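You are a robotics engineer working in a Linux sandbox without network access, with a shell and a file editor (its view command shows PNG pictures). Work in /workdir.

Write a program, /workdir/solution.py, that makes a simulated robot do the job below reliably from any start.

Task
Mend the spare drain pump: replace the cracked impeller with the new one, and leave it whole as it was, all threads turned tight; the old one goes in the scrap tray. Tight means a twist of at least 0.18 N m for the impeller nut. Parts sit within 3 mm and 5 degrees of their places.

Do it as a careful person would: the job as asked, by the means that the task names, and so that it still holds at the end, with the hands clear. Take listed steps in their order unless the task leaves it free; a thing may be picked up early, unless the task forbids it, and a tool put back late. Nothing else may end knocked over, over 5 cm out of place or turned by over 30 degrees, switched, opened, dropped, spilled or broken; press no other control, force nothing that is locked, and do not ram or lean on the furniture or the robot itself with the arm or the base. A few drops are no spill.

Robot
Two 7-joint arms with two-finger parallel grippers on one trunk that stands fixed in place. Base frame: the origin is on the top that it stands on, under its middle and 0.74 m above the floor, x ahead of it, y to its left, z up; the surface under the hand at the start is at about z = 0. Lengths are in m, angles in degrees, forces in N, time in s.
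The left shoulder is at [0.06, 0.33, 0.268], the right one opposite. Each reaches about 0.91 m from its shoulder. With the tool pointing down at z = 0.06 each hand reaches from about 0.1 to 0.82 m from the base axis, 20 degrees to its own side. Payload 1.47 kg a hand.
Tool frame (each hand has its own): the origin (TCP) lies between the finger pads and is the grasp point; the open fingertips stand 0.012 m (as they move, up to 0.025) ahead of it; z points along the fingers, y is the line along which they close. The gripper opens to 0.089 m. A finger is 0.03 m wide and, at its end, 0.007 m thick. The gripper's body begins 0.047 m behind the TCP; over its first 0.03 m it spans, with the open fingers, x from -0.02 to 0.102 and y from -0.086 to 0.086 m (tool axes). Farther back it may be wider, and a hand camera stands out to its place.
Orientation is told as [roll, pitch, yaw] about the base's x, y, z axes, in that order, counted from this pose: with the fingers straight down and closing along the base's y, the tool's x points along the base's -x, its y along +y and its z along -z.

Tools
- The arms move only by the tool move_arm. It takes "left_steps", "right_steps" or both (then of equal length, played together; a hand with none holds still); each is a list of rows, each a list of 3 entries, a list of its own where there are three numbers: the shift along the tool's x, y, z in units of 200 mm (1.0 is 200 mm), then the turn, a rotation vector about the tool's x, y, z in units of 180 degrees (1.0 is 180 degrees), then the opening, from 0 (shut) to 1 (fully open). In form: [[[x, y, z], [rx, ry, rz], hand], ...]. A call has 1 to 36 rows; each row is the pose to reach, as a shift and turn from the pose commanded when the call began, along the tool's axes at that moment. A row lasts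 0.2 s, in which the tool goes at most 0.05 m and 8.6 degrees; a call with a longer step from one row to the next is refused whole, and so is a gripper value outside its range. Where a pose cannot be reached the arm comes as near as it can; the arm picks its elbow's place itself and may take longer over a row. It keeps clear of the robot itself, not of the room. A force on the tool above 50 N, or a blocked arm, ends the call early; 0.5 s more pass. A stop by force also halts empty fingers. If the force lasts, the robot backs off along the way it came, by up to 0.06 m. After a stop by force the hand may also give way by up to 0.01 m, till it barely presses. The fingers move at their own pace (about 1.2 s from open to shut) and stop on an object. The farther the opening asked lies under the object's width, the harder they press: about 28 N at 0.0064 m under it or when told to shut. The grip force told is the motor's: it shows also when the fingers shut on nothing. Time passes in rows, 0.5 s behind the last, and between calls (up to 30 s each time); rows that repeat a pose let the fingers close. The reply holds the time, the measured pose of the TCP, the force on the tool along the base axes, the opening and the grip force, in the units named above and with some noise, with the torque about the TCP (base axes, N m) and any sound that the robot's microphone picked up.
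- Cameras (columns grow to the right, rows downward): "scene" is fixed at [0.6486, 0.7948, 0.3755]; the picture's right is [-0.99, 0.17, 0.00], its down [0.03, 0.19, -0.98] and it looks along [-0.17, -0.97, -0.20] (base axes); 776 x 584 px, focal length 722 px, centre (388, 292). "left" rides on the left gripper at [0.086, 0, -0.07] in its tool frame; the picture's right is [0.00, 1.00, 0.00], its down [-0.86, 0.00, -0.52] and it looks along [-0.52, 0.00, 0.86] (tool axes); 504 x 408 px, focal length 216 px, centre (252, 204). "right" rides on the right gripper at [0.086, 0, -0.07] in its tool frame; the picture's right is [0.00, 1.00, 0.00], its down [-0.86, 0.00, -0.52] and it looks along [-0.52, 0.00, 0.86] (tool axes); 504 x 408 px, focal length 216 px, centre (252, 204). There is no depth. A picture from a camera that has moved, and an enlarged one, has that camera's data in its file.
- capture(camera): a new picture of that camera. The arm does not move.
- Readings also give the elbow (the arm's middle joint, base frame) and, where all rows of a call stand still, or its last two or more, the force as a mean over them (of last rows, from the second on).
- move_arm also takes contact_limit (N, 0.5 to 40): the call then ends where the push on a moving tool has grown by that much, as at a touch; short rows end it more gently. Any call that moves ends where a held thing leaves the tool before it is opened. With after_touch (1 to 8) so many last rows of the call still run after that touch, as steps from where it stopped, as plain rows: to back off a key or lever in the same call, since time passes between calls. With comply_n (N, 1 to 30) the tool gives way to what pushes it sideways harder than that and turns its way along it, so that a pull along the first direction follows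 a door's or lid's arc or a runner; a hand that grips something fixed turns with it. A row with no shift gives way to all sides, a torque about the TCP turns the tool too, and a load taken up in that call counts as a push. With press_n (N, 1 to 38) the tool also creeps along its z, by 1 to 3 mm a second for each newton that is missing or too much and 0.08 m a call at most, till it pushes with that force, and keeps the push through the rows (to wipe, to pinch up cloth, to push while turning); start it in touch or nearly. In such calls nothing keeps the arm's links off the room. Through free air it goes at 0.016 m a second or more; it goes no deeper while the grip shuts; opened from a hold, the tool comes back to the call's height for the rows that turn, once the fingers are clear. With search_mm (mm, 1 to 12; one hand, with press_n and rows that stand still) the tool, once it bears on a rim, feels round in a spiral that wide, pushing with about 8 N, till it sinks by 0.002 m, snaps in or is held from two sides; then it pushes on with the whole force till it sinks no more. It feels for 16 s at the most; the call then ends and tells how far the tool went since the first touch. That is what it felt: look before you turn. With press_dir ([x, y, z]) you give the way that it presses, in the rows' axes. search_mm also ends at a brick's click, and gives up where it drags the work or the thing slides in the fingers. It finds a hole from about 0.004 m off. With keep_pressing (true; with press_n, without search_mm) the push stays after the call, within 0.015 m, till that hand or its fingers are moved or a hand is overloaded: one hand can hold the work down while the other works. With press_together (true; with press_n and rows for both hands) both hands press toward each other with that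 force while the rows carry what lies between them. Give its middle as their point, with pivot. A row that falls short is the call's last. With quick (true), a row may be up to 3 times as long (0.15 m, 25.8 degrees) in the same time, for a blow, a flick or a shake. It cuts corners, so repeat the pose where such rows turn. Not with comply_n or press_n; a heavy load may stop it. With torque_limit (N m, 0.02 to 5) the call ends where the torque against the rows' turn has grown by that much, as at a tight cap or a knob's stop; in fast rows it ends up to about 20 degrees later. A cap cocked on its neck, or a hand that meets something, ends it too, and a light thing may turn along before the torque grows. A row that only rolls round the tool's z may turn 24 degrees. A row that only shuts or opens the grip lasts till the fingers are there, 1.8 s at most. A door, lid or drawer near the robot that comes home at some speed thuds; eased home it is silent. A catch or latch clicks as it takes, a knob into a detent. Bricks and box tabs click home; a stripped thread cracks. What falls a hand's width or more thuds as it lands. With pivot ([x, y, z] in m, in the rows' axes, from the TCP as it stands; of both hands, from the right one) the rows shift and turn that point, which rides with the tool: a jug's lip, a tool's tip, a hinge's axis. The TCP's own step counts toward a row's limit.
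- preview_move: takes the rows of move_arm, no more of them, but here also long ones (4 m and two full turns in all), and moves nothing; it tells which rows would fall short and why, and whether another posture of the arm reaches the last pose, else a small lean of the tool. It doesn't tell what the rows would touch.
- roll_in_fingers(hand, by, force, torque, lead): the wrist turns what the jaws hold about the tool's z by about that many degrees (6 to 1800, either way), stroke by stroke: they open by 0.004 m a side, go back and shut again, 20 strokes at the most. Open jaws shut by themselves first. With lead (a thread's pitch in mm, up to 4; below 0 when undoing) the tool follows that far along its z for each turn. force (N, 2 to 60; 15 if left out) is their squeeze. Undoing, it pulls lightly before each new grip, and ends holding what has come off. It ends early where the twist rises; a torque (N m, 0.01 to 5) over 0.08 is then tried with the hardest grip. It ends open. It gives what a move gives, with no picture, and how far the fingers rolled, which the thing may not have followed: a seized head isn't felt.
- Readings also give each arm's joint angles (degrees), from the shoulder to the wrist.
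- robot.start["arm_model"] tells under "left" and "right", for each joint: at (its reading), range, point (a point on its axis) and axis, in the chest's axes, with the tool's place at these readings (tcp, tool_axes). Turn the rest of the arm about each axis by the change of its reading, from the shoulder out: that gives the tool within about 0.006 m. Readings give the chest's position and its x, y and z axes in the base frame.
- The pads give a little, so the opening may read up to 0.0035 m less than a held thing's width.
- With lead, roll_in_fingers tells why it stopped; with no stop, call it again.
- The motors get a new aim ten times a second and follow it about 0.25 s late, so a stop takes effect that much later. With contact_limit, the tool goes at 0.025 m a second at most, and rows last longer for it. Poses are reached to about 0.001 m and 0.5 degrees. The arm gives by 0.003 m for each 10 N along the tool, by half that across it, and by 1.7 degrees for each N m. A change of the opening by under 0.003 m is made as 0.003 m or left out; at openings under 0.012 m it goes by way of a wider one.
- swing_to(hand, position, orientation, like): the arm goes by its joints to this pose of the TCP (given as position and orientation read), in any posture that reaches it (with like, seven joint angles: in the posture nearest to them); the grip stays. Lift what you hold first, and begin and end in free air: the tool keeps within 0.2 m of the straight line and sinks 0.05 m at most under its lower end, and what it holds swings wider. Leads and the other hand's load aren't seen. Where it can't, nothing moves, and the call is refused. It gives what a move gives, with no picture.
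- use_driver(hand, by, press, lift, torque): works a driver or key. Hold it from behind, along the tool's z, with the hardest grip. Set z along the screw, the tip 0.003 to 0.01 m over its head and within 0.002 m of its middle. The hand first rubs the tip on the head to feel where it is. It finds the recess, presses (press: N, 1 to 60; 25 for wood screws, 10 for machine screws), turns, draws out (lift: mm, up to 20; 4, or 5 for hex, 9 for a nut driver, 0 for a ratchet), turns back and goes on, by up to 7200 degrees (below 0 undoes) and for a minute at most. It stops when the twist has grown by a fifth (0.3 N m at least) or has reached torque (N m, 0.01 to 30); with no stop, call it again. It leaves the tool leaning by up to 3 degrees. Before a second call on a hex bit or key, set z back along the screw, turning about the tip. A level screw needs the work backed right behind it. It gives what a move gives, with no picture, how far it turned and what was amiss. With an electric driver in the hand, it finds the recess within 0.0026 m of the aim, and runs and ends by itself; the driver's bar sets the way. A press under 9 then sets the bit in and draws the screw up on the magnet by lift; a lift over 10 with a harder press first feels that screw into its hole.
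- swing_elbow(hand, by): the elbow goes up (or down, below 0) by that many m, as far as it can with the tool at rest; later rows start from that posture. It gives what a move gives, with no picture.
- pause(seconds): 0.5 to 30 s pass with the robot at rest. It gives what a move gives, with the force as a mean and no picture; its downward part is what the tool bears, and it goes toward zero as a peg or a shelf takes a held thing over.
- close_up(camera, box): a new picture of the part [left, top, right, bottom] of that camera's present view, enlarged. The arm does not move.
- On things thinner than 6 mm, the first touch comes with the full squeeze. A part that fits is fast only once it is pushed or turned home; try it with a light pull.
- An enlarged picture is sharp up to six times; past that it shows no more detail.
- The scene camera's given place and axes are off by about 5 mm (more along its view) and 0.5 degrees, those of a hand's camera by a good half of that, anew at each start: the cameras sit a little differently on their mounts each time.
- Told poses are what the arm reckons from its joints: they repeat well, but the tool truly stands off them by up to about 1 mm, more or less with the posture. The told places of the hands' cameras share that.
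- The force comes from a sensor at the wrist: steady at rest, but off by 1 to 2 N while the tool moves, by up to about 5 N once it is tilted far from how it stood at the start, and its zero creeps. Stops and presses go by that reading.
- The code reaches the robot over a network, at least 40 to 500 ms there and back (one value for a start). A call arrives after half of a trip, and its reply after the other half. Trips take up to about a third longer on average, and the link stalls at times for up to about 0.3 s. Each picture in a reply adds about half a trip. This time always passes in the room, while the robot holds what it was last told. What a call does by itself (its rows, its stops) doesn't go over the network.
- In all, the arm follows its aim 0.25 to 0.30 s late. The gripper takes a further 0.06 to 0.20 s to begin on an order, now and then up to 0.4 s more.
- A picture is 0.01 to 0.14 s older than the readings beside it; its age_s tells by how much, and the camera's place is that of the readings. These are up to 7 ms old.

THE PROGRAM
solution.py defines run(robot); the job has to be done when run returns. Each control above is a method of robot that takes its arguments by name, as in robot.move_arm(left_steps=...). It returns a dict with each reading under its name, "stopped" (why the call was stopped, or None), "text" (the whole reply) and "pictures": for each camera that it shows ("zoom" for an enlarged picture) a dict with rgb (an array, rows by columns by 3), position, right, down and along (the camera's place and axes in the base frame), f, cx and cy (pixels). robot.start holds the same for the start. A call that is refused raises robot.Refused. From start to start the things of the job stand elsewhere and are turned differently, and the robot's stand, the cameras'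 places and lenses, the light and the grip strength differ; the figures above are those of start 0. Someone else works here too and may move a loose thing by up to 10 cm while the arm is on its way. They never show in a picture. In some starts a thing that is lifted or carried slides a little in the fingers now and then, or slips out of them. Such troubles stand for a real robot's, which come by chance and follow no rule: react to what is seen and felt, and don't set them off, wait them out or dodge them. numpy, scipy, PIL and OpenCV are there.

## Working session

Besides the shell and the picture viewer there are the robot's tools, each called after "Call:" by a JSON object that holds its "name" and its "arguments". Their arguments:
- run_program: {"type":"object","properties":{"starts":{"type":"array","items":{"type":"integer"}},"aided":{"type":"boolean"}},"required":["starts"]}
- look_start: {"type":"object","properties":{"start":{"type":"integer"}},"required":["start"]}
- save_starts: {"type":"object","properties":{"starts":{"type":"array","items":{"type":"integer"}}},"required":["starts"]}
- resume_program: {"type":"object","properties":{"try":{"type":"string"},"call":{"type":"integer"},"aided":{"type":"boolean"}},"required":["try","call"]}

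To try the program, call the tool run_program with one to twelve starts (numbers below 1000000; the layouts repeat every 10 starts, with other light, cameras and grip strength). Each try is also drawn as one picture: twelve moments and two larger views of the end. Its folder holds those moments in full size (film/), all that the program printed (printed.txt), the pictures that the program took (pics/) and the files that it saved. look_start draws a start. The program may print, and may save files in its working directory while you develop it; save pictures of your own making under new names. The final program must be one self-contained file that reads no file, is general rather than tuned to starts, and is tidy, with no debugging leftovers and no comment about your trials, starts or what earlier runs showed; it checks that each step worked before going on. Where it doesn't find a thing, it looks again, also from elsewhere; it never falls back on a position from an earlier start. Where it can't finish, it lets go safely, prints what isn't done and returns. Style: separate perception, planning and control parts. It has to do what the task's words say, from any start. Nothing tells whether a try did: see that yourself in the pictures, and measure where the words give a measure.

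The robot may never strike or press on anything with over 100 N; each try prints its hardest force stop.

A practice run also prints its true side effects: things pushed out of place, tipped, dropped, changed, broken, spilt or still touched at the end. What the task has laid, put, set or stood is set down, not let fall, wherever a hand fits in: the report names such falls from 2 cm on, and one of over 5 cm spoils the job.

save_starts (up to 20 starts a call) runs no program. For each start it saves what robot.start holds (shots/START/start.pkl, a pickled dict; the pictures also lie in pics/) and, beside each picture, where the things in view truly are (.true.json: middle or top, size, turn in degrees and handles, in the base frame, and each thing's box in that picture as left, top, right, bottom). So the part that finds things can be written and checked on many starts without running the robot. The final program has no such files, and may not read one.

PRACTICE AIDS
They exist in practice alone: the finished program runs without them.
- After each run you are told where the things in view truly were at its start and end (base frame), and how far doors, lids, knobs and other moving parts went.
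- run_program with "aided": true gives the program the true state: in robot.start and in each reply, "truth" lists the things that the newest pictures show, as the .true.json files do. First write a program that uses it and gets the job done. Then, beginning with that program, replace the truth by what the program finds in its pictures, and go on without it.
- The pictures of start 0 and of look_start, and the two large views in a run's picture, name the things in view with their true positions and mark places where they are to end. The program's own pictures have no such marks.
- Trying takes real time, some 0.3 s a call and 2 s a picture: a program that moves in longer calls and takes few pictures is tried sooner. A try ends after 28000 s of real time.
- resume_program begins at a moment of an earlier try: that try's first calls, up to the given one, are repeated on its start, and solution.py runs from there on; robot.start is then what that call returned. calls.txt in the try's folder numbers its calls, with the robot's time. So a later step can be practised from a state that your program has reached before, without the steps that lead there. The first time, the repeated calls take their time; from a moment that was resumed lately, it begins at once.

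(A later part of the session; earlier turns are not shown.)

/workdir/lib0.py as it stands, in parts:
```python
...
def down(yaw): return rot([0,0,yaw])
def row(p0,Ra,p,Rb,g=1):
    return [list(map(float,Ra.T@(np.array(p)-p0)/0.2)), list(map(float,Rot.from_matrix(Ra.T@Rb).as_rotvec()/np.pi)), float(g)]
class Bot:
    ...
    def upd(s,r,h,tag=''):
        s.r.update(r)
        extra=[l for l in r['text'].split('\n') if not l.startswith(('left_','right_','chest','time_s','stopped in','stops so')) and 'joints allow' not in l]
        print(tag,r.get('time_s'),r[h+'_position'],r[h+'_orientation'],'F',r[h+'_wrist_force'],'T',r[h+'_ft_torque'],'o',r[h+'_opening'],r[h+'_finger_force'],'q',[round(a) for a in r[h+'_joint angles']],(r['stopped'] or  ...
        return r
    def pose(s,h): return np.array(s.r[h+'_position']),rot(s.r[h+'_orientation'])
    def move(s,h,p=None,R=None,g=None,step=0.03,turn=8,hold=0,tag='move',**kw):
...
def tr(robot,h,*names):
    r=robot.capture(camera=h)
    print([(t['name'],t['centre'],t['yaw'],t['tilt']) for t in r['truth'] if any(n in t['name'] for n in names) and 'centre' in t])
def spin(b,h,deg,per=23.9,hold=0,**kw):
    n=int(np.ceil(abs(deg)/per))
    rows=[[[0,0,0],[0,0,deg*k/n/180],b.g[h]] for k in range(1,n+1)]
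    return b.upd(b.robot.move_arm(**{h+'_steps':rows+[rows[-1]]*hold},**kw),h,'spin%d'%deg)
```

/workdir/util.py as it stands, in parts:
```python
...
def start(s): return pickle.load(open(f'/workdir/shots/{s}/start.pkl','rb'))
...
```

Call:
{"name": "resume_program", "arguments": {"try": "014_start5", "call": 87, "aided": true}}

```text
start 5: the program ran to its end; ended at 343 s after 20 calls; force stops 1, the hardest at 50 N; side effects: none; picture: runs/015_start5/film.png
truly, at the start (base frame, m): new impeller middle [0.0, -0.17, 0.012], turned 152.0 degrees; inlet plate middle [0.126, 0.08, 0.155], turned -90.0 degrees; pump strainer middle [0.13, 0.08, 0.168], turned -90.0 degrees; scrap tray inside top [0.191, -0.151, 0.004], turned -102.0 degrees; drain pump leaflet middle [0.424, -0.006, 0.133], turned -83.0 degrees
truly, at the end (base frame, m): new impeller middle [0.0, -0.17, 0.012], turned 152.0 degrees; inlet plate middle [0.456, 0.32, 0.013], turned -90.0 degrees; impeller nut middle [0.243, 0.181, 0.008], turned -139.0 degrees; pump strainer middle [0.28, 0.31, 0.024], turned -90.0 degrees; cracked impeller middle [0.13, 0.08, 0.137], turned -90.0 degrees; scrap tray inside top [0.191, -0.151, 0.004], turned -102.0 degrees; drain pump leaflet middle [0.424, -0.006, 0.133], turned -83.0 degrees; scrap tray middle [0.191, -0.151, 0.014], turned -102.0 degrees
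9 [0.1316, 0.0798, 0.1649] [-0.3, 0.0, 180.0] F [-1.6, 2.2, 5.8] T [-0.02, 0.0, 0.02] o 0.026 27.3 q [59, -41, 15, 161, 11, 59, 64]  
move 318.0 [0.1319, 0.0804, 0.2002] [-0.4, 0.0, -180.0] F [0.1, 0.3, -0.5] T [-0.06, 0.02, 0.0] o 0.026 27.8 q [59, -43, 13, 157, 10, 67, 65]  
--- 0 0.002 0
move 319.0 [0.1309, 0.0826, 0.203] [0.3, 0.0, 180.0] F [0.0, 0.3, -0.4] T [-0.06, 0.0, 0.01] o 0.026 28.2 q [59, -45, 13, 157, 10, 67, 65]  
move 321.9 [0.1313, 0.0804, 0.1651] [0.2, 0.2, 179.9] F [-0.6, -1.6, 4.0] T [-0.08, -0.02, 0.01] o 0.026 28.1 q [59, -42, 15, 162, 11, 59, 65]  
move 322.9 [0.1303, 0.0816, 0.1998] [-0.1, 0.1, 180.0] F [-0.1, 0.5, -0.4] T [-0.09, -0.02, 0.0] o 0.026 28.1 q [59, -44, 14, 157, 10, 66, 64]  
--- 0 0 5
move 324.0 [0.1308, 0.0803, 0.2028] [-0.1, 0.0, -175.5] F [0.0, 0.4, -0.4] T [-0.07, -0.01, 0.01] o 0.026 27.5 q [57, -44, 15, 157, 11, 67, 68]  
move 326.1 [0.1316, 0.0797, 0.1841] [-0.1, 0.1, -175.0] F [0.5, 0.9, 0.6] T [-0.02, -0.03, 0.0] o 0.026 28.5 q [57, -43, 16, 159, 12, 63, 68] stopped in row 8 h 
move 326.9 [0.1314, 0.081, 0.2029] [-0.1, 0.0, -175.0] F [0.0, 0.2, -0.4] T [-0.04, -0.01, 0.01] o 0.026 27.3 q [57, -44, 15, 157, 11, 67, 68]  
--- 0 0 10
move 328.0 [0.1308, 0.0797, 0.2027] [0.3, -0.3, -169.9] F [0.0, 0.5, -0.3] T [-0.08, -0.01, 0.01] o 0.026 28.1 q [56, -45, 16, 157, 13, 67, 72]  
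move 330.1 [0.131, 0.0795, 0.1849] [0.1, 0.6, -170.0] F [2.9, 0.3, 0.2] T [-0.03, -0.07, 0.0] o 0.026 27.8 q [56, -44, 18, 159, 13, 64, 73] stopped in row 8 h 
move 330.9 [0.1303, 0.0798, 0.203] [0.0, -0.1, -170.0] F [0.0, 0.4, -0.5] T [-0.07, 0.0, 0.01] o 0.026 28.1 q [55, -45, 17, 157, 13, 67, 72]  
--- 0 0 0
move 332.2 [0.1309, 0.0804, 0.2031] [0.1, 0.0, -180.0] F [0.1, 0.6, -0.6] T [-0.1, 0.0, 0.01] o 0.026 28.1 q [58, -44, 15, 157, 11, 67, 64]  
move 335.0 [0.1313, 0.0796, 0.1648] [0.1, 0.0, -179.9] F [2.6, 1.3, 4.8] T [0.05, 0.03, 0.02] o 0.026 27.6 q [58, -41, 16, 162, 12, 59, 64]  
move 336.7 [0.1313, 0.0797, 0.1647] [0.1, 0.0, -179.9] F [0.3, 0.5, 0.0] T [-0.08, 0.04, 0.01] o 0.04 0.2 q [58, -41, 16, 162, 12, 59, 64]  
move 338.7 [0.13, 0.0802, 0.2467] [0.0, 0.0, -179.9] F [0.2, 0.4, 0.1] T [-0.07, 0.02, 0.01] o 0.04 0.0 q [56, -46, 14, 150, 11, 75, 64]  
move 341.4 [0.2447, 0.1811, 0.2514] [-0.1, 0.1, -135.1] F [0.0, 0.2, -0.1] T [-0.04, 0.0, 0.01] o 0.04 0.0 q [34, -50, 4, 152, 3, 78, 80]  
move 342.6 [0.2452, 0.1806, 0.1699] [-0.2, 0.1, -135.2] F [0.0, 0.7, -0.1] T [-0.11, 0.0, 0.01] o 0.04 0.1 q [35, -47, 4, 164, 3, 63, 81]
```

```bash
cd /workdir; cat > exp.py <<'E'
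def stroke(b,h,deg,dz,**kw):
    n=int(np.ceil(abs(deg)/23.9))
    rows=[[[0,0,dz/0.2],[0,0,0],b.g[h]]]+[[[0,0,dz/0.2],[0,0,deg*k/n/180],b.g[h]] for k in range(1,n+1)]
    return b.upd(b.robot.move_arm(**{h+'_steps':rows},**kw),h,'stroke%d'%deg)
def run(robot):
    b=Bot(robot);h='left';b.g[h]=0
    c=np.array([0.1306,0.0802,0])
    spin(b,h,174)
    b.upd(robot.swing_elbow(hand=h,by=0.2),h,'elbow')
    b.move(h,c+[0,0,0.21],down(235))
    b.move(h,c+[0.001,0,0.195],down(235),hold=1)
    b.move(h,c+[0.001,0,0.178],down(235),step=0.003,contact_limit=4)
    tr(robot,h,'nut')
    for i in range(12):
        r=stroke(b,h,240,0.0012,torque_limit=0.1)
        if i<2 or r['stopped']: tr(robot,h,'nut')
        if r['stopped']: break
        z=b.pose(h)[0][2]
        b.move(h,g=0.38,tag='open')
        spin(b,h,-240)
        b.move(h,c+[0,0,z],down(235),tag='ctr')
        b.move(h,g=0,tag='shut')
    for i in range(6):
        r=spin(b,h,5,per=2.5,hold=2)
        if abs(r['left_ft_torque'][2])>0.3: break
    tr(robot,h,'nut')
E
cat lib0.py exp.py > solution.py
```

```text
(no output)
```

Call:
{"name": "resume_program", "arguments": {"try": "011_start5", "call": 73, "aided": true}}

```text
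start 5: the program ran to its end; ended at 399 s after 59 calls; force stops 0; side effects: pm nut is still touched; picture: runs/016_start5/film.png
truly, at the start (base frame, m): new impeller middle [0.0, -0.17, 0.012], turned 152.0 degrees; inlet plate middle [0.126, 0.08, 0.155], turned -90.0 degrees; pump strainer middle [0.13, 0.08, 0.168], turned -90.0 degrees; scrap tray inside top [0.191, -0.151, 0.004], turned -102.0 degrees; drain pump leaflet middle [0.424, -0.006, 0.133], turned -83.0 degrees
truly, at the end (base frame, m): new impeller middle [0.0, -0.17, 0.012], turned 152.0 degrees; inlet plate middle [0.456, 0.32, 0.013], turned -90.0 degrees; impeller nut middle [0.13, 0.08, 0.157], turned -152.0 degrees; pump strainer middle [0.28, 0.31, 0.024], turned -90.0 degrees; cracked impeller middle [0.13, 0.08, 0.137], turned -90.0 degrees; scrap tray inside top [0.191, -0.151, 0.004], turned -102.0 degrees; scrap tray middle [0.191, -0.151, 0.014], turned -102.0 degrees; drain pump leaflet middle [0.424, -0.006, 0.133], turned -83.0 degrees
72.0 [0.131, 0.0796, 0.1816] [0.0, 0.2, -125.4] F [0.2, 0.5, 0.0] T [-0.09, 0.03, 0.0] o 0.0344 0.2 q [43, -47, 29, 159, 22, 66, 109]  
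shut 373.4 [0.1304, 0.0803, 0.1814] [-0.1, 0.2, -125.4] F [-2.4, 2.1, 0.7] T [-0.06, 0.06, 0.01] o 0.0251 28.3 q [43, -47, 29, 159, 22, 66, 109]  
stroke240 376.9 [0.1298, 0.0799, 0.1807] [-0.1, 0.5, -5.6] F [-5.4, 2.0, 4.4] T [-0.14, 0.08, 0.03] o 0.0251 27.5 q [97, -44, -22, 159, -16, 64, -97]  
open 378.3 [0.1298, 0.08, 0.1806] [-0.1, 0.4, -5.5] F [0.0, 0.6, 0.0] T [-0.1, 0.0, 0.0] o 0.0344 0.0 q [97, -44, -22, 159, -16, 64, -97]  
spin-240 381.2 [0.1311, 0.0803, 0.1807] [0.2, 0.0, -125.0] F [0.1, 0.4, -0.1] T [-0.06, 0.01, 0.01] o 0.0344 0.1 q [42, -47, 30, 159, 23, 66, 108]  
ctr 382.0 [0.1306, 0.0797, 0.18] [-0.3, 0.0, -125.2] F [0.0, 0.5, -0.1] T [-0.09, 0.0, 0.01] o 0.0344 0.0 q [42, -47, 30, 159, 23, 66, 108]  
shut 383.3 [0.1302, 0.0801, 0.1801] [-0.3, 0.0, -125.2] F [0.1, 0.4, 0.0] T [-0.11, -0.04, 0.01] o 0.0251 27.8 q [42, -47, 30, 159, 23, 66, 108]  
stroke240 386.4 [0.1297, 0.08, 0.1794] [0.0, 0.2, -5.6] F [-2.8, -2.8, 1.2] T [0.0, 0.05, 0.03] o 0.0251 27.9 q [97, -44, -21, 160, -16, 64, -97]  
open 387.9 [0.1297, 0.0801, 0.1793] [0.1, 0.2, -5.6] F [0.2, 0.6, 0.0] T [-0.1, 0.02, 0.01] o 0.0344 0.1 q [97, -44, -21, 160, -16, 64, -97]  
spin-240 390.7 [0.1305, 0.0801, 0.1788] [-0.3, 0.1, -124.9] F [0.2, 0.1, 0.1] T [-0.04, 0.02, 0.01] o 0.0344 0.1 q [43, -46, 29, 159, 23, 66, 109]  
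ctr 391.6 [0.1307, 0.0802, 0.1788] [-0.2, -0.1, -125.2] F [0.1, 0.4, -0.1] T [-0.07, 0.01, 0.01] o 0.0344 0.1 q [43, -46, 29, 159, 23, 66, 109]  
shut 393.0 [0.13, 0.0801, 0.1802] [0.2, -0.1, -125.2] F [-1.2, 1.0, 0.5] T [-0.07, 0.03, 0.0] o 0.0251 28.0 q [43, -47, 29, 159, 23, 66, 109]  
stroke240 394.7 [0.1307, 0.0799, 0.1797] [0.3, 0.1, 172.3] F [1.5, 0.7, 0.0] T [-0.29, 0.04, -0.1] o 0.0251 28.3 q [57, -43, 17, 160, 13, 62, 55] stopped in row 6 (left hand): the torque grew by the amount asked; the 
[('impeller nut', [0.13, 0.08, 0.157], -143.0, 0)]
spin5 396.2 [0.1307, 0.0798, 0.1797] [0.2, 0.1, 168.1] F [0.0, -0.1, -0.2] T [-0.09, 0.04, 0.26] o 0.0251 28.1 q [58, -43, 16, 160, 12, 62, 52]  
spin5 397.7 [0.1308, 0.0797, 0.1797] [0.2, 0.1, 163.1] F [0.6, -0.3, -0.1] T [-0.12, 0.01, 0.17] o 0.0251 28.4 q [58, -43, 15, 160, 11, 62, 47]  
spin5 399.1 [0.1306, 0.0797, 0.1797] [0.3, 0.3, 158.3] F [-0.3, 0.1, 0.3] T [-0.14, 0.05, 0.37] o 0.0257 27.2 q [60, -43, 14, 160, 11, 62, 43]  
[('impeller nut', [0.13, 0.08, 0.157], -152.0, 0)]
```

```bash
cd /workdir; grep -v -E '^(open|ctr|spin-240)' runs/016*/printed.txt | sed 's/ q \[.*[0-9]\] / /' | cut -c1-150 | head -24
```

```text
spin174 294.5 [0.1317, 0.0811, 0.2176] [0.2, -0.6, 179.8] F [0.1, 0.3, -0.4] T [-0.05, 0.01, 0.01] o 0.0257 27.9  
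elbow 296.2 [0.1318, 0.0812, 0.2173] [0.2, -0.6, -180.0] F [0.2, 0.3, -0.2] T [-0.05, 0.03, 0.01] o 0.0257 28.2  ['left hand out of reach, approached 
move 298.3 [0.1299, 0.0799, 0.2102] [-0.1, 0.3, -125.1] F [0.3, 0.4, -0.4] T [-0.06, 0.03, 0.01] o 0.0257 27.8  
move 299.3 [0.1316, 0.0808, 0.1955] [-0.1, -0.3, -125.2] F [-0.1, 0.0, -0.5] T [0.0, -0.01, 0.01] o 0.0257 28.2  
move 300.9 [0.1321, 0.0805, 0.1868] [-0.1, -0.3, -125.2] F [0.0, 0.1, 0.4] T [-0.04, 0.01, 0.01] o 0.0257 28.4 stopped in row 5 h 
[('impeller nut', [0.132, 0.081, 0.165], -74.0, 1)]
stroke240 304.4 [0.1292, 0.0799, 0.1857] [-0.1, 0.4, -5.3] F [-9.1, -1.3, 2.2] T [0.11, 0.19, 0.03] o 0.0251 28.1  
[('impeller nut', [0.13, 0.08, 0.162], 40.0, 0)]
shut 311.2 [0.1299, 0.0799, 0.1857] [-0.1, 0.0, -125.1] F [-0.5, 0.8, 0.1] T [-0.05, 0.02, 0.01] o 0.0251 27.4  
stroke240 315.4 [0.1297, 0.0799, 0.1852] [-0.2, 0.2, -5.4] F [-4.8, 0.2, 1.6] T [0.04, 0.13, 0.03] o 0.0251 27.7  
[('impeller nut', [0.13, 0.08, 0.161], 160.0, 0)]
shut 322.3 [0.1303, 0.0802, 0.1846] [-0.1, 0.0, -125.3] F [-2.4, 1.7, 0.6] T [-0.04, 0.01, 0.01] o 0.0251 27.3  
stroke240 325.5 [0.1295, 0.0801, 0.184] [-0.1, 0.2, -5.8] F [-5.7, -0.3, 1.7] T [-0.07, 0.0, 0.03] o 0.0251 28.2  
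shut 332.3 [0.1304, 0.0803, 0.1838] [-0.1, 0.0, -125.3] F [0.2, 0.2, 0.1] T [-0.03, 0.02, 0.01] o 0.0251 28.0  
stroke240 335.7 [0.1295, 0.0799, 0.1833] [-0.1, 0.5, -5.6] F [-4.7, 0.9, 2.5] T [-0.08, 0.07, 0.04] o 0.0251 28.3  
shut 342.5 [0.13, 0.0801, 0.1833] [0.1, 0.0, -124.9] F [1.8, -0.5, 0.1] T [-0.07, 0.02, 0.0] o 0.0251 28.0  
stroke240 345.9 [0.1298, 0.0797, 0.1825] [-0.1, 0.1, -5.5] F [0.4, 1.9, 4.1] T [-0.05, 0.01, 0.04] o 0.0251 27.9  
shut 352.8 [0.1304, 0.0802, 0.1821] [-0.4, -0.1, -125.4] F [-0.3, 0.9, 0.0] T [-0.07, 0.01, -0.01] o 0.0251 27.8  
stroke240 356.4 [0.1295, 0.0799, 0.1817] [0.1, 0.4, -6.0] F [-4.6, -0.2, 1.4] T [-0.11, 0.02, 0.03] o 0.0251 27.8  
shut 362.8 [0.1308, 0.0808, 0.1821] [-0.3, -0.1, -125.4] F [-0.1, 0.7, 0.0] T [-0.07, 0.03, 0.0] o 0.0251 27.2  
stroke240 366.6 [0.1288, 0.0798, 0.1813] [-0.1, 0.0, -5.4] F [-6.6, 0.2, 3.4] T [-0.26, 0.12, 0.03] o 0.0251 27.8  
shut 373.4 [0.1304, 0.0803, 0.1814] [-0.1, 0.2, -125.4] F [-2.4, 2.1, 0.7] T [-0.06, 0.06, 0.01] o 0.0251 28.3  
stroke240 376.9 [0.1298, 0.0799, 0.1807] [-0.1, 0.5, -5.6] F [-5.4, 2.0, 4.4] T [-0.14, 0.08, 0.03] o 0.0251 27.5  
shut 383.3 [0.1302, 0.0801, 0.1801] [-0.3, 0.0, -125.2] F [0.1, 0.4, 0.0] T [-0.11, -0.04, 0.01] o 0.0251 27.8  
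```

```bash
mkdir -p /workdir/src; cd /workdir/src; cat > a_common.py <<'E'
"""Replace the cracked impeller of the spare drain pump.

The strainer, the inlet plate and the nut are taken off and set aside, the old impeller goes into
the scrap tray, and the pump is built up again round the new one.

Lengths are in m and angles in degrees. A hand's pose is (x, y, z, yaw, lean): fingers down, turned
by yaw about the vertical and leant about the line along which they close. A thing's place is
(x, y, z, yaw): the middle of its underside and the way that it faces.
"""
from dataclasses import dataclass, field

import cv2
import numpy as np
from scipy.optimize import least_squares
from scipy.spatial.transform import Rotation


# ======================================================================================
# Geometry, and the things of the job
# ======================================================================================

UP = np.array([0.0, 0.0, 1.0])
FINGERS_DOWN = np.diag([-1.0, 1.0, -1.0])
FULL_OPENING = 0.0887


class Trouble(Exception):
    """A step did not work."""


class Lost(Trouble):
    """The part is not in the hand."""


def wrap(angle, period=360.0):
    return (angle + period / 2) % period - period / 2


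def heading(angle):
    return np.array([np.cos(np.radians(angle)), np.sin(np.radians(angle))])


def bearing(vector):
    return float(np.degrees(np.arctan2(vector[1], vector[0])))


def turn(axis, angle):
    return Rotation.from_euler(axis, angle, degrees=True).as_matrix()


def tool_axes(pose):
    return turn("z", pose[3]) @ FINGERS_DOWN @ turn("y", pose[4])


def moved(pose, x=0.0, y=0.0, z=0.0, yaw=0.0):
    return np.asarray(pose) + [x, y, z, yaw, 0.0]


def backed(pose, distance):
    """The pose drawn back along the fingers."""
    return moved(pose, *(-distance * tool_axes(pose)[:, 2]))


def tip_reach(opening):
    """How far the fingertips stand ahead of the TCP: their links swing them out as they close."""
    link = 0.055
    return 0.0247 - link + np.sqrt(link ** 2 - ((opening - 0.018) / 2) ** 2)


@dataclass(frozen=True)
class Part:
    name: str
    radius: float
    height: float
    width: float      # of the round boss by which it is held
    boss: float       # the fingertips stay this high over its underside
    seat: float       # height of its underside in the pump
    period: float     # it fits again after this much of a turn


STRAINER = Part("strainer", 0.0705, 0.048, 0.040, 0.0345, 0.144, 360.0)
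PLATE = Part("inlet plate", 0.056, 0.025, 0.044, 0.009, 0.142, 360.0)
NUT = Part("impeller nut", 0.013, 0.015, 0.026, 0.0035, 0.149, 360.0)
OLD_IMPELLER = Part("cracked impeller", 0.040, 0.024, 0.026, 0.0163, 0.125, 180.0)
NEW_IMPELLER = Part("new impeller", 0.040, 0.024, 0.026, 0.0163, 0.125, 180.0)

THREAD_PITCH = 0.001
TIGHT = 0.26          # N m, well over the 0.18 that is asked for
CASING_TOP = 0.151
TRAY_SIZE = (0.130, 0.150, 0.028)
TRAY_FLOOR = 0.004
LEAFLET_SIZE = (0.193, 0.420, 0.265)


@dataclass
class Hold:
    """How a part sits in the hand."""
    part: Part
    offset: np.ndarray    # the middle of its underside, in the tool frame
    yaw: float            # its yaw less the hand's
    lean: float           # the hand's lean at which it is level

    @classmethod
    def of(cls, part, place, pose):
        return cls(part, tool_axes(pose).T @ (place[:3] - pose[:3]), place[3] - pose[3], pose[4])

    def pose_for(self, place):
        pose = np.array([0.0, 0.0, 0.0, place[3] - self.yaw, self.lean])
        pose[:3] = place[:3] - tool_axes(pose) @ self.offset
        return pose

    def place_at(self, pose):
        return np.append(pose[:3] + tool_axes(pose) @ self.offset, pose[3] + self.yaw)


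@dataclass
class Bench:
    """What is known of the workplace."""
    pump: np.ndarray = None       # faces the way of the notch in its casing
    tray: np.ndarray = None
    leaflet: np.ndarray = None
    room: np.ndarray = None       # (x, y, distance to the nearest thing or edge) over the bare top
    places: dict = field(default_factory=dict)
E
cat > c_planning.py <<'E'


# ======================================================================================
# Planning: obstacles, grasps, places to put things and the ways between them
# ======================================================================================

SHOULDERS = {"left": np.array([0.06, 0.33]), "right": np.array([0.06, -0.33])}
HANDEDNESS = {"left": 1.0, "right": -1.0}
REACH = (0.26, 0.74)
HOVER = 0.06
CEILING = 0.40


def box(place, size, shift=(0.0, 0.0, 0.0)):
    """A convex solid is a list of planes (outward normal, offset)."""
    axes = turn("z", place[3])
    middle = place[:3] + axes @ shift + UP * size[2] / 2
    return np.array([[*(sign * normal), sign * normal @ middle + length / 2]
                     for normal, length in zip(axes.T, size) for sign in (1, -1)])


def column(centre, radius, low, high):
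    sides = [[*heading(a), 0.0, heading(a) @ centre[:2] + radius] for a in range(0, 360, 30)]
    return np.array(sides + [[0, 0, 1, high], [0, 0, -1, -low]])


def easel(place):
    depth, _, height = LEAFLET_SIZE
    front = np.append(heading(place[3]), 0.0)
    normal = (front * height + UP * depth * 0.8) / np.hypot(height, depth * 0.8)
    return np.vstack([box(place, LEAFLET_SIZE), [*normal, normal @ (place[:3] + front * depth / 2)]])


def hand_spheres(opening):
    """The hand as spheres (x, y, z, radius) in the tool frame; the first four are the fingertips."""
    tip, half = tip_reach(opening), opening / 2
    spheres = [(x, s * (half + 0.004), tip - 0.006, 0.006) for x in (-0.008, 0.008) for s in (-1, 1)]
    for s in (-1, 1):
        spheres += [(0, s * (half + 0.006), tip - 0.022, 0.014), (0, s * (half + 0.010), tip - 0.046, 0.018),
                    (0, s * (0.035 + opening / 3), -0.066, 0.022), (0, s * 0.025, -0.090, 0.040),
                    (0, s * 0.020, -0.130, 0.042)]
    spheres += [(0, 0, -0.180, 0.046), (0, 0, -0.240, 0.050), (0.086, 0, -0.075, 0.027), (0.060, 0, -0.110, 0.025)]
    return np.array(spheres)


def load_spheres(hold):
    part = hold.part
    axes = tool_axes([0, 0, 0, 0, hold.lean])
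    radius = min(0.015, part.height / 2)
    ring = [(*((part.radius - radius) * heading(a)), radius) for a in range(0, 360, 30)] + [(0, 0, radius)]
    return np.column_stack([hold.offset + np.array(ring) @ axes, np.full(len(ring), radius)])


def between(poses, step=0.02, angle=10.0):
    """The poses, with others filled in between them."""
    filled = [poses[0]]
    for a, b in zip(poses, poses[1:]):
        count = int(np.ceil(max(np.linalg.norm(b[:3] - a[:3]) / step, np.abs(b[3:] - a[3:]).max() / angle, 1)))
        filled += [a + (b - a) * k / count for k in range(1, count + 1)]
    return filled


class Planner:
    def __init__(self, bench, side):
        self.bench = bench
        self.side = side
        self.shoulder = SHOULDERS[side]

    def solids(self, without=None):
        bench, origin = self.bench, np.zeros(4)
        other = SHOULDERS["right" if self.side == "left" else "left"]
        solids = [column(origin, 0.052, 0, 0.10), box(origin, (0.165, 0.07, 0.045), (-0.005, 0, 0.075)),
                  column([-0.015, 0], 0.03, 0, 0.3), column([-0.055, 0], 0.045, 0.3, 0.8),
                  column(self.shoulder, 0.075, 0, 0.7), column(other, 0.064, 0, 0.012), column(other, 0.048, 0, 0.6)]
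        if bench.pump is not None:
            outlet = bench.pump[:2] + 0.105 * heading(bench.pump[3] - 135)
            solids += [box(bench.pump, (0.18, 0.20, 0.012)), box(bench.pump, (0.09, 0.17, 0.09)),
                       box(bench.pump, (0.04, 0.05, 0.035), (-0.07, 0.07, 0)),
                       column(bench.pump, 0.072, 0, CASING_TOP), column(bench.pump, 0.01, 0, 0.16),
                       column(outlet, 0.024, 0.09, CASING_TOP)]
        if bench.tray is not None:
            depth, length, height = TRAY_SIZE
            for s in (-0.5, 0.5):
                solids += [box(bench.tray, (0.006, length, height), (s * (depth - 0.006), 0, 0)),
                           box(bench.tray, (depth, 0.006, height), (0, s * (length - 0.006), 0))]
        if bench.leaflet is not None:
            solids.append(easel(bench.leaflet))
        for part, place in bench.places.items():
            if part != without:
                solids += [column(place, part.radius, place[2], place[2] + part.boss),
                           column(place, part.width / 2, place[2], place[2] + part.height)]
        return solids

    def gaps(self, poses, spheres, solids):
        """For each pose, the least distance from the spheres and the wrist to the solids."""
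        poses = np.asarray(poses)
        axes = Rotation.from_euler("z", poses[:, 3:4], degrees=True).as_matrix() @ FINGERS_DOWN \
            @ Rotation.from_euler("y", poses[:, 4:5], degrees=True).as_matrix()
        points = poses[:, None, :3] + np.einsum("pij,sj->psi", axes, spheres[:, :3])
        wrist = poses[:, :3] - 0.247 * axes[:, :, 2]
        inward = self.shoulder - wrist[:, :2]
        wrist[:, :2] += 0.076 * inward / np.linalg.norm(inward, axis=1, keepdims=True)
        points = np.concatenate([points, wrist[:, None]], axis=1)
        radii = np.append(spheres[:, 3], 0.05)
        distances = np.min([(points @ planes[:, :3].T - planes[:, 3]).max(axis=2) for planes in solids], axis=0)
        return (distances - radii).min(axis=1)

    def easy_yaw(self, point):
        """The hand's yaw over a point at which the last joint is in the middle of its range."""
        return bearing(point[:2] - self.shoulder) + 180.0 * HANDEDNESS[self.side]

    def eased(self, pose, period=360.0):
        """The like pose whose yaw is easiest on the wrist."""
        easy = self.easy_yaw(pose)
        return moved(pose, yaw=easy + wrap(pose[3] - easy, period) - pose[3])

    def route(self, start, goal, opening, hold=None):
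        """Up, across at the least height that is clear (by a bend if need be), and down."""
        spheres = hand_spheres(opening)
        if hold:
            spheres = np.vstack([spheres, load_spheres(hold)])
        solids = self.solids(hold.part if hold else None)
        ends = self.gaps([start, goal], spheres, solids).min()
        wanted = float(np.clip(ends - 0.002, 0.004, 0.025))
        along = goal[:2] - start[:2]
        across = np.array([-along[1], along[0]]) / max(np.linalg.norm(along), 1e-6)
        floor = max(start[2], goal[2])
        options = sorted(((height, bend) for height in np.arange(floor, max(floor, CEILING) + 0.001, 0.02)
                          for bend in (0, 0.05, -0.05, 0.1, -0.1, 0.16, -0.16)),
                         key=lambda option: 2 * option[0] + 1.5 * abs(option[1]))
        best = (-np.inf, None)
        for height, bend in options:
            middle = moved((start + goal) / 2, *(bend * across))
            level = [moved(pose, z=height - pose[2]) for pose in ([start, middle, goal] if bend else [start, goal])]
            gap = self.gaps(between([start] + level + [goal]), spheres, solids).min()
            if gap >= wanted:
                return level + [goal]
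            best = max(best, (gap, level + [goal]), key=lambda found: found[0])
        return best[1]

    @staticmethod
    def grasp(part, place, yaw, lean=0.0):
        """The pose that takes a part by its boss. Leant, it holds the boss nearer the fingertips' lower corner."""
        pose = np.array([*place[:3], yaw, lean])
        axes = tool_axes(pose)
        slope = np.radians(lean)
        aside = np.sign(lean) * 0.006
        contact = place[:3] + UP * (part.boss + 0.007 * abs(np.sin(slope)))
        pose[:3] = contact + aside * axes[:, 0] - tip_reach(part.width) * axes[:, 2]
        return pose

    def grasps(self, part, place, yaws, liked):
        """Grasps that are clear of other things, the likeliest first."""
        spheres, solids = hand_spheres(part.width + 0.022), self.solids(part)
        found = []
        for lean in (0, 12, -12, 20, -20, 28, -28):
            for yaw in yaws:
                pose = self.eased(self.grasp(part, place, yaw, lean))
                way = between([pose, backed(pose, HOVER), moved(backed(pose, HOVER), z=0.2)])
                gap = min(self.gaps(way, spheres[4:], solids).min(), self.gaps(way, spheres, solids).min() + 0.01)
                if gap > 0.005:
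                    cost = abs(lean) / 6 + abs(wrap(yaw - liked)) / 120 + abs(pose[3] - self.easy_yaw(pose)) / 150
                    found.append((cost - 100 * min(gap, 0.05), pose))
        return [pose for _, pose in sorted(found, key=lambda item: item[0])]

    def spots(self, hold, yaw):
        """Places on the bare top for a held part, the likeliest first."""
        part, room = hold.part, self.bench.room
        distance = np.linalg.norm(room[:, :2] - self.shoulder, axis=1)
        room = room[(room[:, 2] > part.radius + 0.012) & (distance > REACH[0]) & (distance < REACH[1])]
        if not len(room):
            return []
        places = np.column_stack([room[:, :2], np.zeros(len(room)), np.full(len(room), yaw)])
        poses = np.array([hold.pose_for(place) for place in places])
        solids = self.solids(part)
        hand = np.min([self.gaps(poses + [0, 0, z, 0, 0], hand_spheres(part.width + 0.022), solids)
                       for z in (0, 0.06, 0.12, 0.18)], axis=0)
        load = np.min([self.gaps(poses + [0, 0, z, 0, 0], load_spheres(hold), solids) for z in (-0.008, 0.09)], axis=0)
        gap = np.minimum(np.minimum(hand, load), room[:, 2] - part.radius + 0.01)
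        cost = np.linalg.norm(room[:, :2] - self.bench.pump[:2], axis=1) - 12 * np.minimum(gap, 0.035)
        chosen = []
        for index in np.argsort(cost):
            if gap[index] > 0.012 and all(np.linalg.norm(places[index, :2] - other[:2]) > 0.04 for other in chosen):
                chosen.append(places[index])
        return chosen
E
cat > d_control.py <<'E'


# ======================================================================================
# Control: one arm
# ======================================================================================

ROW_LIMIT = 36
FAST, SLOW, CREEP = 0.045, 0.004, 0.0015     # m to a row
GIVE = 0.0003                                # m that the arm gives for each N along the tool


class Arm:
    """Moves an arm through poses in the base frame and keeps its latest readings."""

    def __init__(self, robot, side):
        self.robot = robot
        self.side = side
        self.reading = robot.start
        self.opening = self.width
        self.pose = np.zeros(5)
        self.error = np.zeros(5)
        self.pose = self.measured()

    def read(self, name):
        return np.array(self.reading[f"{self.side}_{name}"])

    @property
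    def width(self):
        return float(self.read("opening"))

    @property
    def force(self):
        return self.read("wrist_force")

    @property
    def twist(self):
        return float(self.read("ft_torque")[2])

    def measured(self):
        axes = Rotation.from_euler("xyz", self.read("orientation"), degrees=True).as_matrix() @ FINGERS_DOWN
        yaw = self.pose[3] + wrap(bearing(axes[:, 1]) - 90 - self.pose[3])
        level = tool_axes([0, 0, 0, yaw, 0])
        lean = np.degrees(np.arctan2(axes[:, 2] @ level[:, 0], axes[:, 2] @ level[:, 2]))
        return np.array([*self.read("position"), yaw, lean])

    def steps(self, stops, step):
        """(pose, opening) for each row. A stop is a pose, or an opening for the fingers."""
        pose, opening, steps = self.pose, self.opening, []
        for stop in stops:
            if np.isscalar(stop):
                opening = stop
                steps.append((pose, opening))
                continue
            change = stop - pose
            only_rolls = np.abs(change[:3]).max() < 1e-9 and pose[4] == stop[4] == 0
            count = int(np.ceil(max(np.linalg.norm(change[:3]) / step,
                                    np.hypot(*change[3:]) / (23.5 if only_rolls else 7.5), 1)))
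            steps += [(pose + change * k / count, opening) for k in range(1, count + 1)]
            pose = stop
        return steps

    def rows(self, steps):
        """The rows of one call, and the error that is left. The first shift also takes up the known error."""
        origin = self.pose + self.error
        origin_axes, error = tool_axes(origin), self.error
        rows, last = [], np.zeros(3)
        for pose, opening in steps:
            if np.abs(pose[:3] - self.pose[:3]).max() > 1e-9:
                error = np.zeros(5)
            aim = pose + error
            vector = Rotation.from_matrix(origin_axes.T @ tool_axes(aim)).as_rotvec() / np.pi
            if np.linalg.norm(vector - last) > 1:
                axis = last / np.linalg.norm(last) if np.linalg.norm(vector) < 1e-6 else vector / np.linalg.norm(vector)
                vector = min((vector + 2 * k * axis for k in (-1, 0, 1)), key=lambda v: np.linalg.norm(v - last))
            last = vector
            shift = origin_axes.T @ (aim[:3] - origin[:3]) / 0.2
            rows.append([shift.tolist(), vector.tolist(), float(np.clip(opening / FULL_OPENING, 0, 1))])
        return rows, error

    def take_in(self, reading, steps, error, loose=False):
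        """Note a reply; true if all rows were done. `loose` tells that the call chose its own end."""
        self.reading = reading
        done = not reading["stopped"] and "out of reach" not in reading["text"]
        if not done:
            now = self.read("position")
            steps = [min(steps[::-1], key=lambda step: np.linalg.norm(step[0][:3] - now)
                         + 1e-5 * abs(wrap(step[0][3] - self.measured()[3])))]
        self.pose, self.opening = steps[-1]
        off = self.measured() - self.pose
        if done and not loose:
            self.error = error + (0.3 * (off - error) if np.linalg.norm(self.force) < 2.5 else 0.0)
        else:
            off[:3] -= self.force * [GIVE / 2, GIVE / 2, GIVE]
            real = np.abs(off) > [0.001, 0.001, 0.0, 1.0, 1.0]
            self.pose = self.pose + np.where(real, off, 0.0)
            self.error = np.where(real, 0.0, error)
        return done

    def run(self, steps, **options):
        for first in range(0, len(steps), ROW_LIMIT):
            call = steps[first:first + ROW_LIMIT]
            rows, error = self.rows(call)
            reading = self.robot.move_arm(**{f"{self.side}_steps": rows}, **options)
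            if not self.take_in(reading, call, error, loose="press_n" in options):
                return False
        return True

    def go(self, *stops, step=FAST, **options):
        """Go through the stops; false if something ended the move early."""
        return self.run(self.steps(stops, step), **options)

    def can_reach(self, poses):
        steps = [(pose, self.opening) for pose in between([self.pose, *poses], 0.2, 90.0)[1:]]
        try:
            return "every row is in reach" in self.robot.preview_move(**{f"{self.side}_steps": self.rows(steps)[0]})["text"]
        except self.robot.Refused:
            return False

    def raise_elbow(self):
        self.reading = self.robot.swing_elbow(hand=self.side, by=0.3)

    def picture(self, point=None, radius=None):
        """The hand camera's whole view, or a close-up of the ball round a point."""
        if point is not None:
            frame = close_up_frame(self.measured(), point, radius)
            if frame:
                return self.robot.close_up(camera=self.side, box=frame)["pictures"]["zoom"]
        return self.robot.capture(camera=self.side)["pictures"][self.side]


def close_up_frame(pose, point, radius):
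    """The part of a hand camera's picture that holds the ball round a point, if that is worth enlarging."""
    seen = turn("y", 31.0) @ (tool_axes(pose).T @ (point[:3] - pose[:3]) - [0.086, 0.0, -0.07])
    if seen[2] < radius:
        return None
    size = np.array([504.0, 408.0])
    middle = size / 2 + 216.0 * np.array([seen[1], -seen[0]]) / seen[2]
    half = np.maximum(216.0 * radius / seen[2], 36.0) * size / size[1]
    if half[1] > 180:
        return None
    middle = np.clip(middle, half, size - half)
    return [int(v) for v in (*np.ceil(middle - half), *np.floor(middle + half))]


def go_together(robot, ways):
    """Move both arms at once, each through its own stops."""
    steps = {arm: arm.steps(stops, FAST) for arm, stops in ways.items()}
    count = max(len(own) for own in steps.values())
    done = True
    for first in range(0, count, ROW_LIMIT):
        calls = {arm: (own + own[-1:] * count)[:count][first:first + ROW_LIMIT] for arm, own in steps.items()}
        rows = {arm: arm.rows(call) for arm, call in calls.items()}
        reading = robot.move_arm(**{f"{arm.side}_steps": own for arm, (own, _) in rows.items()})
        done = all([arm.take_in(reading, calls[arm], rows[arm][1]) for arm in ways])
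        if not done:
            break
    return done
E
```

```text
(no output)
```

```bash
cd /workdir; ls; ls src; cat src/a_common.py
```

```text
exp.py
kin0.py
last.sh
lib0.py
pics
runs
sheet.py
shots
solution.py
src
start0
util.py
a_common.py
c_planning.py
d_control.py
"""Replace the cracked impeller of the spare drain pump.

The strainer, the inlet plate and the nut are taken off and set aside, the old impeller goes into
the scrap tray, and the pump is built up again round the new one.

Lengths are in m and angles in degrees. A hand's pose is (x, y, z, yaw, lean): fingers down, turned
by yaw about the vertical and leant about the line along which they close. A thing's place is
(x, y, z, yaw): the middle of its underside and the way that it faces.
"""
from dataclasses import dataclass, field

import cv2
import numpy as np
from scipy.optimize import least_squares
from scipy.spatial.transform import Rotation


# ======================================================================================
# Geometry, and the things of the job
# ======================================================================================

UP = np.array([0.0, 0.0, 1.0])
FINGERS_DOWN = np.diag([-1.0, 1.0, -1.0])
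FULL_OPENING = 0.0887


class Trouble(Exception):
    """A step did not work."""


class Lost(Trouble):
    """The part is not in the hand."""


def wrap(angle, period=360.0):
    return (angle + period / 2) % period - period / 2


def heading(angle):
    return np.array([np.cos(np.radians(angle)), np.sin(np.radians(angle))])


def bearing(vector):
    return float(np.degrees(np.arctan2(vector[1], vector[0])))


def turn(axis, angle):
    return Rotation.from_euler(axis, angle, degrees=True).as_matrix()


def tool_axes(pose):
    return turn("z", pose[3]) @ FINGERS_DOWN @ turn("y", pose[4])


def moved(pose, x=0.0, y=0.0, z=0.0, yaw=0.0):
    return np.asarray(pose) + [x, y, z, yaw, 0.0]


def backed(pose, distance):
    """The pose drawn back along the fingers."""
    return moved(pose, *(-distance * tool_axes(pose)[:, 2]))


def tip_reach(opening):
    """How far the fingertips stand ahead of the TCP: their links swing them out as they close."""
    link = 0.055
    return 0.0247 - link + np.sqrt(link ** 2 - ((opening - 0.018) / 2) ** 2)


@dataclass(frozen=True)
class Part:
    name: str
    radius: float
    height: float
    width: float      # of the round boss by which it is held
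    boss: float       # the fingertips stay this high over its underside
    seat: float       # height of its underside in the pump
    period: float     # it fits again after this much of a turn


STRAINER = Part("strainer", 0.0705, 0.048, 0.040, 0.0345, 0.144, 360.0)
PLATE = Part("inlet plate", 0.056, 0.025, 0.044, 0.009, 0.142, 360.0)
NUT = Part("impeller nut", 0.013, 0.015, 0.026, 0.0035, 0.149, 360.0)
OLD_IMPELLER = Part("cracked impeller", 0.040, 0.024, 0.026, 0.0163, 0.125, 180.0)
NEW_IMPELLER = Part("new impeller", 0.040, 0.024, 0.026, 0.0163, 0.125, 180.0)

THREAD_PITCH = 0.001
TIGHT = 0.26          # N m, well over the 0.18 that is asked for
CASING_TOP = 0.151
TRAY_SIZE = (0.130, 0.150, 0.028)
TRAY_FLOOR = 0.004
LEAFLET_SIZE = (0.193, 0.420, 0.265)


@dataclass
class Hold:
    """How a part sits in the hand."""
    part: Part
    offset: np.ndarray    # the middle of its underside, in the tool frame
    yaw: float            # its yaw less the hand's
    lean: float           # the hand's lean at which it is level

    @classmethod
    def of(cls, part, place, pose):
        return cls(part, tool_axes(pose).T @ (place[:3] - pose[:3]), place[3] - pose[3], pose[4])

    def pose_for(self, place):
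        pose = np.array([0.0, 0.0, 0.0, place[3] - self.yaw, self.lean])
        pose[:3] = place[:3] - tool_axes(pose) @ self.offset
        return pose

    def place_at(self, pose):
        return np.append(pose[:3] + tool_axes(pose) @ self.offset, pose[3] + self.yaw)


@dataclass
class Bench:
    """What is known of the workplace."""
    pump: np.ndarray = None       # faces the way of the notch in its casing
    tray: np.ndarray = None
    leaflet: np.ndarray = None
    room: np.ndarray = None       # (x, y, distance to the nearest thing or edge) over the bare top
    places: dict = field(default_factory=dict)
```

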